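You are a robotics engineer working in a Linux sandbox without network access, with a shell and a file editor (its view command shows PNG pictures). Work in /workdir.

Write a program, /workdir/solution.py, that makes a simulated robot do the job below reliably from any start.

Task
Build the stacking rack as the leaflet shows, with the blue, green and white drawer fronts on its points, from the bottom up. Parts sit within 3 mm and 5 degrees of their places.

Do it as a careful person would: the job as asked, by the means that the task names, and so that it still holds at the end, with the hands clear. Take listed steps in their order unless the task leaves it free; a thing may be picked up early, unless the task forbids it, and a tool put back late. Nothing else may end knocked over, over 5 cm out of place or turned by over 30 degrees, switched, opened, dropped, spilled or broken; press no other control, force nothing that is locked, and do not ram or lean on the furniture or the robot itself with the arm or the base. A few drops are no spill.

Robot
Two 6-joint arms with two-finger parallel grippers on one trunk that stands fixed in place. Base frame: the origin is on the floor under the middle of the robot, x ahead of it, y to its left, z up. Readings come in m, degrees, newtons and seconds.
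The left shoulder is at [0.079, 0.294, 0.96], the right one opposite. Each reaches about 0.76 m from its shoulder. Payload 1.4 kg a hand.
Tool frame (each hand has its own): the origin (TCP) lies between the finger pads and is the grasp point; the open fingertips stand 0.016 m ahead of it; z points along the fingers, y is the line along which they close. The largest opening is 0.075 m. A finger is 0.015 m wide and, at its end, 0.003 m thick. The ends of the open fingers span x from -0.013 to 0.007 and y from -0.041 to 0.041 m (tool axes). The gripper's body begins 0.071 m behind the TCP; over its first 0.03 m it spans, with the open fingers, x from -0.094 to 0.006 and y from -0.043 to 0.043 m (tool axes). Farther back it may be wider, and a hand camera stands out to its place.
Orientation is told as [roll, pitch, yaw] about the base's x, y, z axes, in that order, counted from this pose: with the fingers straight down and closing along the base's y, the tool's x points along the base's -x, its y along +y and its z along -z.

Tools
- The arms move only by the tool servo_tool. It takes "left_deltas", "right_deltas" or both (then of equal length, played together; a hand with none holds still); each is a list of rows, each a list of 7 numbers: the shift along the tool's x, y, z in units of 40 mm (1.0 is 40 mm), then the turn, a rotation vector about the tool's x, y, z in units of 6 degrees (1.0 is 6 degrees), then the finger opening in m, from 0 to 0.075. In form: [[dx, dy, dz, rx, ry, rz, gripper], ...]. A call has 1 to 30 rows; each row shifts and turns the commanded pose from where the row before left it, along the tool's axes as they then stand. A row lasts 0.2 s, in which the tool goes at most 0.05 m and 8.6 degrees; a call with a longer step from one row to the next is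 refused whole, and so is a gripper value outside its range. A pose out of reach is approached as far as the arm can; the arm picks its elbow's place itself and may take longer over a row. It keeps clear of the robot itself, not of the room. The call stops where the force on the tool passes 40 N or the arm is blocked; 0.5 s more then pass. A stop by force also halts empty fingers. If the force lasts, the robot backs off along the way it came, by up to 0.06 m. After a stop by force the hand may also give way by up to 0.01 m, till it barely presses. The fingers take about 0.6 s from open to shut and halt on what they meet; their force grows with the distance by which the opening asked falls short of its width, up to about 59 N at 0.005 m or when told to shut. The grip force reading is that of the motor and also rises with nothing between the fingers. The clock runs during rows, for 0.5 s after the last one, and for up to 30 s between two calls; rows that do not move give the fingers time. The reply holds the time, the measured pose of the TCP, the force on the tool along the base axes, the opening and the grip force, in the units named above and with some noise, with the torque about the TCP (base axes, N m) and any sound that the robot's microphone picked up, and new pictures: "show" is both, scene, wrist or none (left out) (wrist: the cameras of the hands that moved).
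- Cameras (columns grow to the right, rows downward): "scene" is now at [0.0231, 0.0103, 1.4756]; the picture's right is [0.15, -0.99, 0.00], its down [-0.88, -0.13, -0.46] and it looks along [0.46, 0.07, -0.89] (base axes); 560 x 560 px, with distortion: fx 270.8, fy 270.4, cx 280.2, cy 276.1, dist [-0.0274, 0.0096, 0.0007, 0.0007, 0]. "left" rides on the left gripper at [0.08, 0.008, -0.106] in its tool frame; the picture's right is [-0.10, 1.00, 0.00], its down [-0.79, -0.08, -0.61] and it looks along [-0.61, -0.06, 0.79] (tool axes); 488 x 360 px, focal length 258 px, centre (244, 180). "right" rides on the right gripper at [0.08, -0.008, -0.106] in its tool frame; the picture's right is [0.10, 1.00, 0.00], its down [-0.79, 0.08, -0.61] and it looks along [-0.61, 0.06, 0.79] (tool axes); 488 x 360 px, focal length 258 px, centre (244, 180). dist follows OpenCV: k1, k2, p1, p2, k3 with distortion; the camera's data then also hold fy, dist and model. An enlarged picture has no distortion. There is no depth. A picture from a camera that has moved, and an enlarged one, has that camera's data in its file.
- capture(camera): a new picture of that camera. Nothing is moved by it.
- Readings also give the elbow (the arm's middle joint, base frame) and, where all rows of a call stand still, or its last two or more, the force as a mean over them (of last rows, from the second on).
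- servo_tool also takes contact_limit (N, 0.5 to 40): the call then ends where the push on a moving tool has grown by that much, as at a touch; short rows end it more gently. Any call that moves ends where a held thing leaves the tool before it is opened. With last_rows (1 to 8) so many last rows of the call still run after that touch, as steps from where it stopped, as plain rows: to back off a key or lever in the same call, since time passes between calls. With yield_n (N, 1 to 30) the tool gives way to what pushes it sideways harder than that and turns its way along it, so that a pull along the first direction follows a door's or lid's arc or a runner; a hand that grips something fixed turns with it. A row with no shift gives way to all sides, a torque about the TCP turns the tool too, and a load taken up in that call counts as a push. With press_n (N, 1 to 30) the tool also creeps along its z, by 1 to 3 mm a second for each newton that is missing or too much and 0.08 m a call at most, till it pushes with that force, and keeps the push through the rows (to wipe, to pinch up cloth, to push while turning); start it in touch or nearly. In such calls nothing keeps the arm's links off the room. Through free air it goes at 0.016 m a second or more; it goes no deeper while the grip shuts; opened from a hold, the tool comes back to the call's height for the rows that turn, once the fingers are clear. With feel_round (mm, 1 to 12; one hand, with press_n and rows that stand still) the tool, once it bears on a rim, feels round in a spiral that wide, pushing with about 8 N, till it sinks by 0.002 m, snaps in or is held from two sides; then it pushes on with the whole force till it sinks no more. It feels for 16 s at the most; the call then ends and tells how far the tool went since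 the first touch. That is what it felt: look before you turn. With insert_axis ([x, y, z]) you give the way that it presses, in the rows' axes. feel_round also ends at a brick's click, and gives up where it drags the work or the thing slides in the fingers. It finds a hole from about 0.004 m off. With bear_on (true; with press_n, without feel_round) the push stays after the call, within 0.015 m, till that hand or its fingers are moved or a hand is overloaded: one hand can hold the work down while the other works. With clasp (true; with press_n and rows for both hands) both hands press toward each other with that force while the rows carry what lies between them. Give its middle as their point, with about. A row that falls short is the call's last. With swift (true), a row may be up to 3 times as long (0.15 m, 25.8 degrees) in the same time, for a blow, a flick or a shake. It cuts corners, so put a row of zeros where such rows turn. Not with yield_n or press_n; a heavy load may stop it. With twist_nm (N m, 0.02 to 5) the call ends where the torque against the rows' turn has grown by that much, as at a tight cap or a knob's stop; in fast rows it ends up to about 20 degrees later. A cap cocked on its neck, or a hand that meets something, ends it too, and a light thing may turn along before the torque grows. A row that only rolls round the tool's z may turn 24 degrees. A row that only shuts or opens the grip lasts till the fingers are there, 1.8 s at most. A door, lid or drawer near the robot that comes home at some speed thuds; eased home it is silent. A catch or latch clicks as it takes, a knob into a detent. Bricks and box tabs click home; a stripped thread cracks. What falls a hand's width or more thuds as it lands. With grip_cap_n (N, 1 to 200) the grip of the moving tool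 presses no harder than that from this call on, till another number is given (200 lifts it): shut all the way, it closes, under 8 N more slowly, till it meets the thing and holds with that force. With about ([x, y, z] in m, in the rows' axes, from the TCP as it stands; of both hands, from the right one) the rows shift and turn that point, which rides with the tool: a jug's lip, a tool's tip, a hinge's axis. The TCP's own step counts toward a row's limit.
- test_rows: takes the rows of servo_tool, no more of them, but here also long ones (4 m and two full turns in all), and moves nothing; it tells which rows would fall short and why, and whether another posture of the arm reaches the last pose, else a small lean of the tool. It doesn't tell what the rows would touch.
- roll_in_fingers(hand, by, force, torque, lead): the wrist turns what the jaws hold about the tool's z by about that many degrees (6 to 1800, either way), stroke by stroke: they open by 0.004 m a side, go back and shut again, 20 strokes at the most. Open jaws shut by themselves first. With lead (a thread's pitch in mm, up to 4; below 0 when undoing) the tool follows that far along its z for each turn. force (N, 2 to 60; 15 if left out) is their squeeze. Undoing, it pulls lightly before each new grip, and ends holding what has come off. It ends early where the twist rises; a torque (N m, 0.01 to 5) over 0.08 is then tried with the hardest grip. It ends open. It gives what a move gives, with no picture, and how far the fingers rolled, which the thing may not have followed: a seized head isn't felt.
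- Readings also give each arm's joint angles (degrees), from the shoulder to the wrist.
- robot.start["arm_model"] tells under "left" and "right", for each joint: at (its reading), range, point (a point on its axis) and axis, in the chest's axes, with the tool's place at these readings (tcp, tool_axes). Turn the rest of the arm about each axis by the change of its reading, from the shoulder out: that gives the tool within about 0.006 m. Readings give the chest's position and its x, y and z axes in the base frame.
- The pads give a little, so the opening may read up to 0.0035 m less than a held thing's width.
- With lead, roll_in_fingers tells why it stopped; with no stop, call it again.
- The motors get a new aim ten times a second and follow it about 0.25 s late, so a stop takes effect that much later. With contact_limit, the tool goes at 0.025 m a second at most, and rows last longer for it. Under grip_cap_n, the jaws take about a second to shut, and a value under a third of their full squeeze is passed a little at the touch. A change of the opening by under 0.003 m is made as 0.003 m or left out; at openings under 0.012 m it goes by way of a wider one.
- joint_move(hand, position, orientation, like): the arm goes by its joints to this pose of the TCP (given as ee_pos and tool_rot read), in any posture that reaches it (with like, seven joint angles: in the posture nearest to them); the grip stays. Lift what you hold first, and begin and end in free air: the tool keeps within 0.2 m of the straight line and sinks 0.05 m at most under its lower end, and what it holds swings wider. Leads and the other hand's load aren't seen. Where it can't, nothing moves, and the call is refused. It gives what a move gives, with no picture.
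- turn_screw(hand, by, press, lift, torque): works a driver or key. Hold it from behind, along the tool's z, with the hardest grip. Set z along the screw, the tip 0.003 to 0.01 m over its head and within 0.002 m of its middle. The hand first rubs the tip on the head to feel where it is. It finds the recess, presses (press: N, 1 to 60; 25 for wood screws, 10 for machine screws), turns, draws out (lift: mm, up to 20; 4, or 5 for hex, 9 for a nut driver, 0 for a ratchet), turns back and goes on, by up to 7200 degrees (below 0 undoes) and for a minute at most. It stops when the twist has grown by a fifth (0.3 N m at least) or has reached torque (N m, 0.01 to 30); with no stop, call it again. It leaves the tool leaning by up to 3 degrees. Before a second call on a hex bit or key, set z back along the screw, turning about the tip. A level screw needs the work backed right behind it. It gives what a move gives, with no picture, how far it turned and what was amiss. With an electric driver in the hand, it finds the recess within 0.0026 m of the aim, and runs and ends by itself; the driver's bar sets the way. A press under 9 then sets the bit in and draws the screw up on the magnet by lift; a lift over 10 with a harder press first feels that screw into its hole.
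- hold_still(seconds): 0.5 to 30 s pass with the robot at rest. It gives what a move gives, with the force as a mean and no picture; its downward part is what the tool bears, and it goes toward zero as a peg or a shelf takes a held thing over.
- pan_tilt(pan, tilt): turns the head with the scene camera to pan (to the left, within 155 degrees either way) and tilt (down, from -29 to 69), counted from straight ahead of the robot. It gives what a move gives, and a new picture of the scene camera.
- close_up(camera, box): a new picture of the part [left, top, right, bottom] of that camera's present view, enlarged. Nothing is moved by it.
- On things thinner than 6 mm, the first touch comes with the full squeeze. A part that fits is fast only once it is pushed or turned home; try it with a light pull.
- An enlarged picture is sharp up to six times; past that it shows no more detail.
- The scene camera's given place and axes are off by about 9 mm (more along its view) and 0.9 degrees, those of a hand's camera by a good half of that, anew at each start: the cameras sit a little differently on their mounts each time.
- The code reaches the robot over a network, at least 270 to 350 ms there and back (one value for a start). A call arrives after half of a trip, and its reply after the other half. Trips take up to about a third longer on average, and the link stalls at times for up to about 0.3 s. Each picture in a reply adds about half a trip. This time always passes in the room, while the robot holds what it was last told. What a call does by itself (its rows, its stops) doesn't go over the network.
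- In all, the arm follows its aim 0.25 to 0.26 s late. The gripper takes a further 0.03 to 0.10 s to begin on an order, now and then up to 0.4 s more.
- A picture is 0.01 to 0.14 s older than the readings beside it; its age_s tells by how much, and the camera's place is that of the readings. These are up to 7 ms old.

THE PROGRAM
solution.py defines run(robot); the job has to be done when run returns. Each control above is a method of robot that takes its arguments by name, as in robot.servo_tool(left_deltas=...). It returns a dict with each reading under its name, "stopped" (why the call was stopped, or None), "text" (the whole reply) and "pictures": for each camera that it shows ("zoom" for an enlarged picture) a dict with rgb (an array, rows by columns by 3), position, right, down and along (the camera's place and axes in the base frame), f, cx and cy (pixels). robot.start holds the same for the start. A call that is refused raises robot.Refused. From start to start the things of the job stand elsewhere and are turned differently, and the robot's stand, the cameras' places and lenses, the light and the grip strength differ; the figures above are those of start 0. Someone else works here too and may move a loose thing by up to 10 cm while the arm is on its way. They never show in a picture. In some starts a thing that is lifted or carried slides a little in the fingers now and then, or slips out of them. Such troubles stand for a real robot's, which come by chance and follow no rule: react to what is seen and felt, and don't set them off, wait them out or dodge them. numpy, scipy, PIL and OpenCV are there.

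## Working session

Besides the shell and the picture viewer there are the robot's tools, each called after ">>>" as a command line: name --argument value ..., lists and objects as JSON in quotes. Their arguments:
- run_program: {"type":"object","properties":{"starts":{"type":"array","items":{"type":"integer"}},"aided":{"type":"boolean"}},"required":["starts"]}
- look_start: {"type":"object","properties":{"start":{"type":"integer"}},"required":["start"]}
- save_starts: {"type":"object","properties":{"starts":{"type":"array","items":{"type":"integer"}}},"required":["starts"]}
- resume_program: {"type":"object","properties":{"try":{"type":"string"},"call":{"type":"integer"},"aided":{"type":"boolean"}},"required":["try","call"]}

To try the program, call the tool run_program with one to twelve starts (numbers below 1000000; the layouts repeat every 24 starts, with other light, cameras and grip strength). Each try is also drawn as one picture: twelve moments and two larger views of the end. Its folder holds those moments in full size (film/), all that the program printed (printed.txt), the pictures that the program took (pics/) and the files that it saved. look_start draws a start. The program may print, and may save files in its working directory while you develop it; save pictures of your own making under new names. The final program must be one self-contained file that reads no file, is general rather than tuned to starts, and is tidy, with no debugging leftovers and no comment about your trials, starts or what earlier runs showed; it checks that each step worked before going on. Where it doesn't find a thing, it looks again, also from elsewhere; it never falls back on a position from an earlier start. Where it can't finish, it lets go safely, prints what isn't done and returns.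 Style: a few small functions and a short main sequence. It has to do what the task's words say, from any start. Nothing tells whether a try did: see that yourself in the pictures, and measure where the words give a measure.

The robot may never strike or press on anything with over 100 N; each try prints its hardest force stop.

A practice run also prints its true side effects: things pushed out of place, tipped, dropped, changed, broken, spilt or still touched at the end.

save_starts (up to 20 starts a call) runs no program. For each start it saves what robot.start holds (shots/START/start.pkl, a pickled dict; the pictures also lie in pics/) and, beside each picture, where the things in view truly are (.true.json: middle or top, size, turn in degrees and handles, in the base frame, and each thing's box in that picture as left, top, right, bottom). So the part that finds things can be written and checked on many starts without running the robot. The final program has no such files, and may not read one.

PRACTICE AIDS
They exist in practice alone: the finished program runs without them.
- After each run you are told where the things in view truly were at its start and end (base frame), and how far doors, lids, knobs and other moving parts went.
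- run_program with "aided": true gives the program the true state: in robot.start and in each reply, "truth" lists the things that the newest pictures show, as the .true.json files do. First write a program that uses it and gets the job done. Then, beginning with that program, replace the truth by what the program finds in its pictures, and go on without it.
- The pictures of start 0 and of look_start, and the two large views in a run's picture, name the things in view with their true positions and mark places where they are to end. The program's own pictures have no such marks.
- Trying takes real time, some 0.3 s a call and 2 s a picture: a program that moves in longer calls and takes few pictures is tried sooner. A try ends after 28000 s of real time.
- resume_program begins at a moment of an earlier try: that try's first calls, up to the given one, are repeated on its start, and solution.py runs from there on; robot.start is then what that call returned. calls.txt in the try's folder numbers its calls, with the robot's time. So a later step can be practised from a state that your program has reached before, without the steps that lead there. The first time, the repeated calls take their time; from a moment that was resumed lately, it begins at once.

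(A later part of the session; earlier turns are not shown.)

```bash
cd /workdir; sed -n 1830,2100p solution.py
```

```text
        for arm in self.arms:
            if arm not in but and np.abs(arm.q - arm.home).max() > 8 * DEG:
                arm.travel(arm.home)

    def head_view(self):
        self.park()
        picture = mosaic(self.robot, 'scene', (0, 185, 370), (90, 275), 190, 190)
        self.head = self.head or Frame(self.world.belief, None, camera_pose(picture), spread(9, 9, 15, 1, 1, 1))
        return View(picture, self.head)

    def proof(self):
        """The weight of evidence that a find needs; after failures, less will do."""
        return 12 - 3 * self.failures

    def survey(self, fitted=()):
        """Checks the loose and some fitted parts with the head, and seeks those that are not in their places."""
        world, view = self.world, self.head_view()
        latest = [part for part in fitted if part.kind in ('front', fitted[-1].kind)]
        doubts = {part: part.doubt(4 * UNSURE) for part in world.loose() if part.parent is self.base}
        doubts.update({part: part.doubt(RAISED) for part in latest if not part.slides()})
        shares = world.observe(view, doubts=doubts, limit=2)
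        if min(shares.get(self.base, 1), np.median([shares[part] for part in shares if part.step] or 1)) < SURE:
            detect_rack(world, view)
            shares = world.observe(view, doubts=doubts, limit=2)
        shares.update({part: 0 for part in world.loose() if world.mirage(part.pose())})
        demands = {**dict.fromkeys(fitted, LIKELY), **dict.fromkeys((*world.loose(), *latest), SURE)}
        unsure = [part for part, demand in demands.items() if shares.get(part, 1) < demand]
        for part in unsure:
            part.found = False
        detect(world, view, self.proof(), rivals=shares)
        for part in unsure:
            part.found = part.found or shares[part] > LIKELY
            part.step = part.step if part.found else None
        for part in world.parts:
            part.misses = 0
        if len(world.missing()) > self.sought:
            self.seek()
        self.sought = len(world.missing())

    def posture(self, arm, ahead, distance, height, pitch, tilt, roll):
        """A pose of the tool over the table, from which to look at it."""
        return (shift(*arm.linkage.hub[:2], self.world.table.pose()[2, 3] + height) @ turn(2, ahead * DEG)
                @ shift(distance) @ turn(1, np.pi - pitch * DEG) @ turn(0, tilt * DEG) @ turn(2, roll * DEG))

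    def prepare(self):
        """Maps the table, and looks at the parts from several postures, which tells the arms' and cameras' errors."""
        world = self.world
        self.robot.pan_tilt(pan=12, tilt=57)
        view = self.head_view()
        take_stock(world, view, [name for name in LOOKS if name != 'post'])
        if not world.known():
            raise Trouble('no parts are to be seen')
        for _ in range(3):
            map_table(world, view)
            take_stock(world, view, LOOKS)
        for arm in self.arms[::-1]:
            places = np.array([part.pose()[:2, 3] for part in world.known()]) - arm.linkage.hub[:2]
            ahead = bearing((places / norm(places)[:, None] ** 4).sum(0)) / DEG
            for aside, *posture in SIGHTS:
                with contextlib.suppress(Trouble):
                    self.park(arm)
                    arm.look(approach(arm, self.posture(arm, ahead + aside, *posture), 0), limit=0.7)
        if world.missing():
            self.seek()
            map_table(world, self.head_view())
        return True

    def lookouts(self, spots):
        """Places from which a hand's camera can look: the arm, the tool's pose, and which of the spots show."""
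        solids = self.world.solids()
        for arm in self.arms:
            tools = self.posture(arm, *self.random.uniform(*LOOKOUTS, (800, 6)).T)
            for tool in tools[arm.room(arm.joints(tools)) > 6 * DEG]:
                if self.world.clearance(arm.balls(arm.joints(tool), arm.width), solids).min() > 0.025:
                    eye = tool @ arm.camera.local
                    x, y, z = apply(invert(eye), spots).T
                    fingers = np.clip(1.3 * np.abs(x) - 0.36 * z, -0.14 * z, 0.48 * z)
                    shown = (np.abs(x) < 0.85 * z) & (-0.62 * z < y) & (y < fingers)
                    shown &= norm(spots - eye[:3, 3]) < 1.8 * (eye[2, 3] - spots[:, 2])
                    shown[shown] = ~solids.hide(eye[:3, 3], spots[shown])
                    yield arm, tool, shown

    def seek(self):
        """Looks for the missing parts with the hands' cameras: first near their last places, where the head can't."""
        world = self.world
        spots = GRID[::6, ::6][world.inland[::6, ::6] > 0]
        spots = np.c_[spots, np.full(len(spots), world.table.pose()[2, 3] + 10 * MM)]
        hopes = 0.02 + sum(np.exp(-norm(spots[:, :2] - part.pose()[:2, 3]) / 0.12) for part in world.missing())
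        hopes *= 1 + 6 * world.solids().hide(self.head.pose()[:3, 3], spots)
        lookouts = list(self.lookouts(spots))
        for _ in range(12):
            if lookouts and world.missing():
                arm, tool, shown = lookouts.pop(np.argmax([hopes @ shown for _, _, shown in lookouts]))
                with contextlib.suppress(Trouble):
                    self.park(arm)
                    approach(arm, tool, 0)
                    view = View(mosaic(self.robot, arm.side, (0, 240), (0, 130), 248, 183), arm.camera)
                    world.observe(view, arm.fingers(), limit=0.7)
                    detect(world, view, self.proof(), arm.fingers())
                    hopes[shown] *= 0.25

    # Weighing the choices

    def scene(self, part, keep=()):
        """Everything but the part; loose parts can be put aside unless they are to be kept."""
        movable = self.world.loose(part, *keep)
        return Scene(self.world, [other.planned() for other in self.world.known(part, *movable)], movable)

    def rack_pose(self):
        return self.base.pose() if self.site is None else self.site

    def rack(self, last):
        """The rack as it will stand when that step's turn has come."""
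        pose, earlier = self.rack_pose(), self.steps[:self.steps.index(last)]
        return [(self.base.shape, pose), *((SHAPES[step.kind], pose @ step.seat) for step in earlier)]

    def last_step(self, part):
        return [step for step in self.steps if step.name == part.name][-1]

    def picks(self, part, scene, grips=None):
        """The costs of taking the part; after failures they are shuffled a little, so that other ways get tried."""
        costs = grip_costs(self.arms, grips or grips_for(part), part.pose(), scene, taking=True)
        return costs + 0.6 * min(self.failures, 4) * self.random.random(costs.shape)

    def seat_costs(self, step, scene):
        grips, descent = GRIPS[step.kind], step.descent
        return grip_costs(self.arms, grips, shift(z=descent.drop) @ self.rack_pose() @ step.aim, scene,
                          useful=[np.where(grips.blind, np.inf, 0)] * 2, rise=descent.rise, gape=descent.gape)

    def next_use(self, part, step):
        """How the part will be taken up for the step: the grips, their costs at the seat, and the rack by then.

        A grip that will not do there costs one more laying down, which gets dearer each time.
        """
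        seats = self.seat_costs(step, Scene(self.world, self.rack(step))).min(1, keepdims=True)
        again = np.minimum(seats.min(2, keepdims=True), TIGHT) + RELAY * (1 + part.laid)
        return GRIPS[step.kind], np.minimum(seats, again), self.rack(step)

    def find_spot(self, part, grips, picks, avoid=NO_BALLS, use=None):
        """The best place on the table for the part: the cost of getting it there and onward, the pose, the hold."""
        next_grips, next_costs, rack = use or self.next_use(part, self.last_step(part))
        others = [other.placed() for other in self.world.known(part)]
        now, later = Scene(self.world, others), Scene(self.world, others + rack)

        def onward(spot, scene):
            if spot[2, 2] < 0.5:
                return grip_costs(self.arms, FALLEN[part.kind], spot, scene, taking=True) + RELAY
            return grip_costs(self.arms, next_grips, spot, scene, taking=True) + next_costs

        def costs(spot, tilt, now=None, later=None):
            there = picks + grip_costs(self.arms, grips, spot @ tilt, now, useful=picks.min(1)).min(-2, keepdims=True)
            return there + onward(spot, later).min() if np.isfinite(there.min()) else there

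        best = np.inf, None, None
        for let, rest in grips.rests or LEVEL:
            tilt = invert(rest) @ let
            spots, gaps = free_spots(self.world, part.shape, rest, later.fixed, avoid, self.random)
            risks = 3 * np.exp(-gaps / 0.015) + 2 * np.exp(-self.world.inland[cells(spots[:, :3, 3])] / 0.04)
            rough = risks + [costs(spot, tilt).min() for spot in spots]
            for i in np.argsort(rough)[:60]:
                if rough[i] < best[0] - 0.4:
                    hold = Hold(self.arms, grips, costs(spots[i], tilt, now, later) + risks[i])
                    best = min(best, (hold.cost, spots[i] @ tilt, hold), key=lambda option: option[0])
        return best

    def ways_to_pull(self, rail, scene):
        """Ways in which the rail can be pulled toward an arm: cost, arm, point, way, and the ground that it sweeps."""
        for arm, point in itertools.product(self.arms, np.outer(POINTS, X[:2]) * MM):
            out = (rail.pose() @ shift(*point))[:2, 3] - arm.linkage.hub[:2]
            for aside, length in itertools.product(range(-90, 91, 30), (0.05, 0.1, 0.16)) if norm(out) < 0.85 else ():
                way = -length * turn(2, bearing(out) + aside * DEG)[:3, 0]
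                poses = np.array([trail(rail.pose(), point, way, slowness)[2::2] for slowness in (0.11, 0.3)])
                swept = ground(rail.shape, poses.reshape(-1, 4, 4), 10 * MM)
                cost = scene.ground_cost(swept) + 5 * length + abs(aside) / 90
                if np.isfinite(cost):
                    cost += np.mean([min(grip_costs(self.arms, GRIPS['rail'], pose, scene, True).min(), 3 * ASIDE)
                                     for pose in poses[:, -1]])
                    yield cost, arm, point, way, swept

    def plan_pull(self, rail, scene):
        """The best way to rake a rail into reach with a tie."""
        best = Pull(np.inf)
        if rail.kind != 'rail' or rail.tipped():
            return best
        ways = sorted(self.ways_to_pull(rail, scene), key=lambda option: option[0])
        for tie in (part for part in self.world.loose() if part.kind == 'tie'):
            around = self.scene(tie, [rail])
            picks, relay = self.picks(tie, around, RAKES), self.picks(tie, around).min() + RELAY
            rest = Scene(self.world, scene.placed, [part for part in scene.movable if part is not tie])
            for cost, arm, point, way, swept in ways:
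                ahead = bearing((rail.pose() @ shift(*point))[:2, 3] - arm.linkage.hub[:2])
                promising = cost + min(picks.min(), relay) < best.cost
                for heading in ahead + np.array([0, -25, 25]) * DEG if promising else ():
                    ties = shift(*np.outer(way, np.linspace(0, 1, 5))) @ hook_pose(rail.pose(), point, heading)
                    held = place_balls(ties, tie.shape.ground + [0, 0, 0, 3 * MM]).reshape(-1, 4)
                    hooks = grip_costs(self.arms, RAKES, ties, rest)[:, :, :1].max(0)
                    hooks[1 - self.arms.index(arm)] = np.inf
                    hold = Hold(self.arms, RAKES, hooks + np.minimum(picks, relay) + cost + rest.ground_cost(held))
                    if hold.cost < best.cost:
                        use = None if (hooks + picks).min() <= hooks.min() + relay else (RAKES, hooks, [])
                        space = np.r_[swept, held, hold.space(ties @ hold.turn)]
                        best = Pull(hold.cost, rail, point, heading, way, tie, hold, space, use)
        return best

    def plan_site(self):
        """The best way to pull the base by a pin to where its seats are in easy reach: cost, path, hold, space."""
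        start, scene, grips = self.base.pose(), self.scene(self.base), GRIPS['base']
        ways = np.outer(np.geomspace(0.03, 0.3, 10), turn(2, np.arange(0, 360, 15) * DEG)[:, :3, 0]).reshape(-1, 3)
        picks, best = self.picks(self.base, scene), (np.inf,)
        for pin in np.array(PINS) * MM:
            at_pin = np.where(norm((grips.turns[:, None] @ grips.poses)[..., :2, 3] - pin) < MM, picks, np.inf)
            paths = trail(start, pin, ways, 0.22)
            costs = np.array([scene.ground_cost(ground(self.base.shape, path[1:], 14 * MM)) for path in paths]) / 2
            free = np.isfinite(costs)
            sites = self.site_costs(paths[free, -2:]).max(1)
            costs[free] += 8 * norm(ways[free]) + 2 * sites + 2 * (sites > HANDY)
            for i in np.argsort(costs)[:30]:
                if costs[i] + at_pin.min() < best[0] - 0.2:
                    along = grip_costs(self.arms, grips, paths[i, 2::3], scene, useful=at_pin.min(1)).max(0)
                    hold = Hold(self.arms, grips, costs[i] + at_pin + along)
                    if hold.cost < best[0]:
                        space = np.r_[hold.space(paths[i]), ground(self.base.shape, paths[i, 1:], 14 * MM)]
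                        best = hold.cost, paths[i], hold, space
        return best

    def site_costs(self, sites):
        """How awkward the hardest top seat is, for each pose of the base; failing all else, nearer is better."""
        worst = 0
        for step in self.steps[-5:]:
            grips = GRIPS[step.kind]
            easy = np.where((grips.costs < 1.5) & ~grips.blind, 0, np.inf)
            costs = grip_costs(self.arms[:1], grips, sites @ step.aim, useful=[easy], rise=step.descent.above + 8 * MM)
            worst = np.maximum(worst, (costs + grips.costs).min((-3, -2, -1)))
        return np.minimum(worst, 15 * norm(sites[..., :2, 3] - self.arms[0].linkage.hub[:2]))

    # Moves

    def clear(self, scene, space, keep, avoid=NO_BALLS):
        """Puts aside one of the parts that stand in the space. Gives True if there was none."""
        blockers = scene.blockers(space)
        if blockers:
            part = min(blockers, key=lambda part: self.picks(part, self.scene(part, keep)).min())
            self.put_aside(part, keep, np.r_[avoid, space])
        return not blockers

    def put_aside(self, part, keep=(), avoid=NO_BALLS, use=None):
        scene = self.scene(part, keep)
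        picks = self.picks(part, scene)
        if not np.isfinite(picks.min()):
            return self.free([part], keep, avoid)
        cost, spot, hold = self.find_spot(part, grips_for(part), picks, avoid, use)
        if not np.isfinite(cost):
            part.stuck += 1
            raise Trouble(f'there is no room to put the {part.name} aside')
        if self.clear(scene, hold.entry_space(part.pose()), (*keep, part), avoid):
            self.park(hold.arm)
            take(hold, part)
            set_down(hold.arm, spot)

    def lay_down(self, arm, avoid=NO_BALLS):
        """Puts what the arm holds on the best free spot; aslant, if it has turned too far in the fingers."""
        part, rests = arm.held, arm.grips.rests
        row = invert(part.local), np.eye(4)[None], arm.width, arm.width, 0.0, False
        picks = np.where([[[other is arm]] for other in self.arms], 0, np.inf)
        for slant in np.array([0, 8, -8, 16, -16]) * DEG:
            aslant = [(slanted(part.shape, let, slant * part.local[1, :3]), rest) for let, rest in rests or LEVEL]
            as_held = Grips(part.kind, len(arm.grips.turns), [row], aslant if slant else rests)
            cost, spot, _ = self.find_spot(part, as_held, picks, avoid)
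            if np.isfinite(cost):
                arm.grips = as_held
                return set_down(arm, spot)
```

```bash
cd /workdir; sed -n 2100,2340p solution.py
```

```text
                return set_down(arm, spot)
        raise Trouble(f'there is no room to put the {part.name} down')

    def free(self, parts, keep=(), avoid=NO_BALLS):
        """Works on one of some parts that cannot be gripped as they lie. On the rack, the front may have to go."""
        plate, group = self.world.plate(), next(group for group in self.groups if not all(map(Step.done, group)))
        if plate.step in group and any(part.parent is self.base for part in parts):
            plate.step = None
            return
        plan = min((self.plan_pull(part, self.scene(part, keep)) for part in parts), key=lambda plan: plan.cost)
        if not np.isfinite(plan.cost):
            for part in parts:
                part.found, part.stuck = False, part.stuck + 1
            raise Trouble(f'a {parts[0].name} is out of reach')
        self.rake(plan, (*keep, plan.rail), avoid)

    def rake(self, plan, keep, avoid):
        """Pulls a rail nearer with a tie for a hook, once the tie lies right and nothing is in the way."""
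        arm, tie = plan.hold.arm, plan.tie
        if plan.use:
            return self.put_aside(tie, keep, np.r_[avoid, plan.space], plan.use)
        if self.clear(self.scene(tie, keep), np.r_[plan.space, plan.hold.entry_space(tie.pose())], (*keep, tie), avoid):
            self.park(arm)
            take(plan.hold, tie)
            tow(arm, plan.rail, plan.point, plan.heading, plan.way)
            self.lay_down(arm, np.r_[avoid, plan.space])
            plan.rail.misses = 2

    def move_base(self):
        """Slides the base to where the arm reaches all of its seats."""
        self.site = None
        if not self.base.found:
            self.seek()
        if not self.base.found:
            raise Trouble('the base is not to be seen')
        if self.site_costs(self.base.pose()) < HANDY + 0.3:
            return True
        plan = self.plan_site()
        if not np.isfinite(plan[0]):
            raise Trouble('the base cannot be brought into reach')
        _, path, hold, space = plan
        self.site = path[-1]
        if self.clear(self.scene(self.base), space, ()):
            self.park(hold.arm)
            drag(hold, self.base, path)

    def last_scene(self, part):
        return Scene(self.world, self.rack(self.last_step(part)))

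    def hemmed(self, part):
        """Whether the rack will make the part hard to grip by its last turn; more is put up with after each move."""
        costs = grip_costs(self.arms, GRIPS[part.kind], part.pose(), self.last_scene(part), taking=True)
        return costs.min() > TIGHT * (1 + part.laid)

    def rescue(self):
        """Moves a part away that the growing rack would cut off."""
        parts = [part for part in self.world.loose()
                 if self.hemmed(part) and self.plan_pull(part, self.last_scene(part)).cost > 2 * ASIDE]
        return self.put_aside(parts[self.failures % len(parts)]) if parts else True

    def fit(self, group):
        """Works toward the farthest step of the first kind that is left. Parts that rest on a gap have to go."""
        left = [step for step in group if not step.done()]
        if not left:
            return self.inspect(group)
        left = [step for step in left if step.kind == left[0].kind]
        for step in group if left[0].kind not in ('front', group[-1].kind) else ():
            if step.kind == group[-1].kind and step.done():
                step.part.step = None
        if group[0].kind == 'front' and group[0].done() and not self.sits(group[0]):
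            self.inspect(group[:1])
            return False
        if any(self.settle(part, step) for step in left for part in self.world.loose() if part.name == step.name):
            return False
        step = max(left, key=lambda step: norm((self.base.pose() @ step.seat)[:2, 3] - self.arms[0].linkage.hub[:2]))
        strays = [part for part in self.world.loose() if part.parent is self.base or part.tipped()]
        for part in strays:
            if part.name != step.name:
                return self.put_aside(part)
        stock = strays or [part for part in self.world.loose() if part.name == step.name]
        if not stock:
            self.seek()
            raise Trouble(f'a {step.name} was not to be seen')
        return self.fetch(step, stock)

    def option(self, step, part):
        """What it costs to use the part for the step: the cost, the part, its scene, two holds, and the mere pick."""
        grips, scene = GRIPS[step.kind], self.scene(part)
        picks, seats = self.picks(part, scene, grips), self.seat_costs(step, scene)
        if not np.isfinite(seats.min()):
            raise Trouble(f'the seat for a {step.name} is out of reach')
        hold = Hold(self.arms, grips, picks + seats.min(1, keepdims=True))
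        pick = (self.picks(part, scene) if part.tipped() else picks).min()
        cost = min(hold.cost, pick + RELAY) - 2 * self.hemmed(part)
        return cost, part, scene, hold, Hold(self.arms, grips, hold.only(seats)), pick

    def fetch(self, step, stock):
        """Brings the handiest part of the stock to the step's seat, or does what has to come before that."""
        options = [self.option(step, part) for part in stock]
        cost, part, scene, hold, seated, pick = min(options, key=lambda option: option[0])
        if not np.isfinite(cost):
            return self.free(stock)
        if hold.cost > pick + RELAY:
            return self.put_aside(part, use=self.next_use(part, step))
        seat = shift(z=step.descent.drop) @ self.base.pose() @ step.aim
        space = np.r_[hold.entry_space(part.pose()), seated.space(seat, step.descent.gape),
                      ground(part.shape, seat[None], 0)]
        if self.clear(scene, space, (part,)):
            self.park(hold.arm)
            take(hold, part)
            self.mount(hold.arm, step)

    def mount(self, arm, step):
        """Puts the held part on the rack."""
        part = arm.held
        descent = DESCENTS['covered'] if self.world.covered(part) else step.descent
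        self.world.belief.loosen(self.base, spread(0.4, 0.4, 0, 0, 0, 0.15))
        met = put(arm, self.base, step.aim, descent)
        release(arm, self.base, step.seat @ invert(step.aim) @ met, descent)
        step.tries, step.presses = step.tries + 1, 0
        if not self.accept(part, step):
            raise Trouble(f'the {part.name} does not sit right')
        self.failures = 0

    def nearest_seat(self, part, step):
        seats = self.base.pose() @ step.seat @ GRIPS[step.kind].turns
        return seats[norm((seats - part.pose())[:, :3, 0]).argmin()]

    def accept(self, part, step):
        """Counts the part as fitted if it sits right."""
        seat = self.nearest_seat(part, step)
        aside, height = misfit(part, seat)
        if aside < 5 * MM and -6 * MM < height < 2.5 * MM and not part.tipped():
            step.part, part.step = part, step
            if step.descent.pinned:
                part.attach(self.base, seat, PINNED, seat)
        return step.done()

    def settle(self, part, step):
        """Attends to a loose part on the step's pins that sits right after all or needs a push. Gives True if so."""
        if not (step.descent.pinned and part.parent is self.base and not step.done()):
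            return False
        if self.accept(part, step):
            return True
        seat = self.nearest_seat(part, step)
        aside, height = misfit(part, seat)
        if part.kind == 'post' or step.presses > 1 or aside > 3 * MM or not 0 < height < step.descent.threading[1]:
            return False
        hold = Hold(self.arms, PRESSES, self.picks(part, self.scene(part, self.world.parts), PRESSES))
        step.presses += 1
        if np.isfinite(hold.cost):
            self.park(hold.arm)
            press(hold, part, seat)
        return True

    def sits(self, step):
        """Whether the step's part is measured to be in its seat; the demand is eased with each try, and under rails."""
        if not step.done():
            return False
        eased = 0.3 * step.tries + self.world.covered(step.part)
        return step.offset() < (2 + step.tries if step.descent.pinned else min(1.5 + eased, 2.7)) * MM

    def inspect(self, group):
        """Measures the group's parts with the head. One that is off its seat counts as loose again."""
        for step in group:
            self.world.belief.loosen(step.part, RESTING * (step.kind == 'front'))
        self.survey([step.part for step in group])
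        for step in group:
            if not self.sits(step):
                step.part.step, step.tries = None, step.tries + step.descent.pinned
        return all(step.done() for step in group)

    def recover(self):
        """Frees the hands after a move that failed."""
        for arm in self.arms:
            if arm.held:
                arm.grip(0.0)
            if arm.held and arm.width < 5 * MM:
                arm.held.attach(self.world.table, arm.held.pose(), UNPLACED, np.eye(4))
                arm.held.found, arm.held = False, None
            if arm.held and self.world.covered(arm.held):
                let_go(arm)
            if np.abs(arm.q - arm.home).max() > 8 * DEG:
                arm.rise(0.04)
            if arm.held:
                self.lay_down(arm)

    def repeat(self, move, *arguments):
        """Makes the move until nothing is left for it to do; after a failure it frees the hands and looks again."""
        self.failures = 0
        for _ in range(40):
            try:
                if self.failed:
                    self.recover()
                if self.head and (self.failed or any(part.lost() for part in self.world.parts)):
                    self.survey()
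                self.failed = False
                if move(*arguments):
                    return
            except (Trouble, self.robot.Refused, np.linalg.LinAlgError) as trouble:
                print(f'Trouble: {trouble}.')
                self.failed, self.failures = True, self.failures + 1
                if self.failures > 10:
                    break
        raise Trouble('the work makes no headway')

    def build(self):
        if not any(step.done() for step in self.steps):
            self.repeat(self.move_base)
        for group in self.groups:
            if not all(step.done() for step in group):
                if group is not self.groups[0]:
                    with contextlib.suppress(Trouble):
                        self.repeat(self.rescue)
                self.repeat(self.fit, group)

    def finish(self):
        """Frees the hands, draws them back, and tells what is not done."""
        if any(arm.held for arm in self.arms):
            with contextlib.suppress(Trouble, self.robot.Refused):
                self.recover()
        with contextlib.suppress(Trouble, self.robot.Refused):
            for arm in self.arms:
                if arm.held:
                    let_go(arm)
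            self.park()
        left = [step.name for step in self.steps if not step.done()]
        print('Not fitted: ' + ', '.join(left) + '.' if left else 'The rack is built.')


def run(robot):
    job = Job(robot)
    try:
        job.repeat(job.prepare)
        job.build()
    except Trouble as trouble:
        print(f'Giving up: {trouble}.')
    finally:
        job.finish()
```

View /workdir/runs/064_start505/film.png

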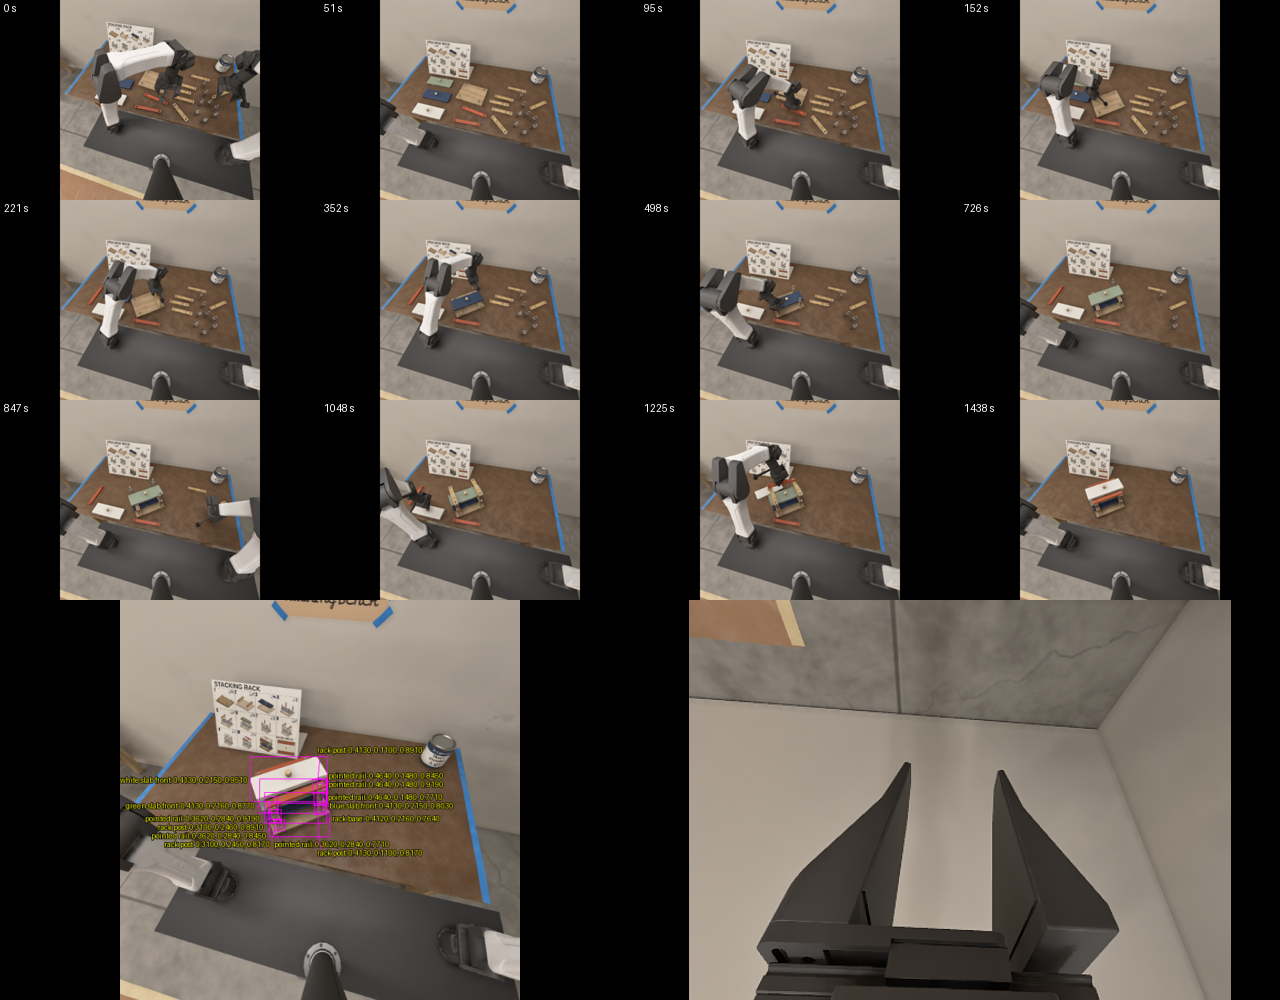

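```bash
cd /workdir; cp solution.py solution_clean_065.bak; md5sum solution.py
```

```text
ef4f69a0df2db8cd7b63759fecd38d98  solution.py
```

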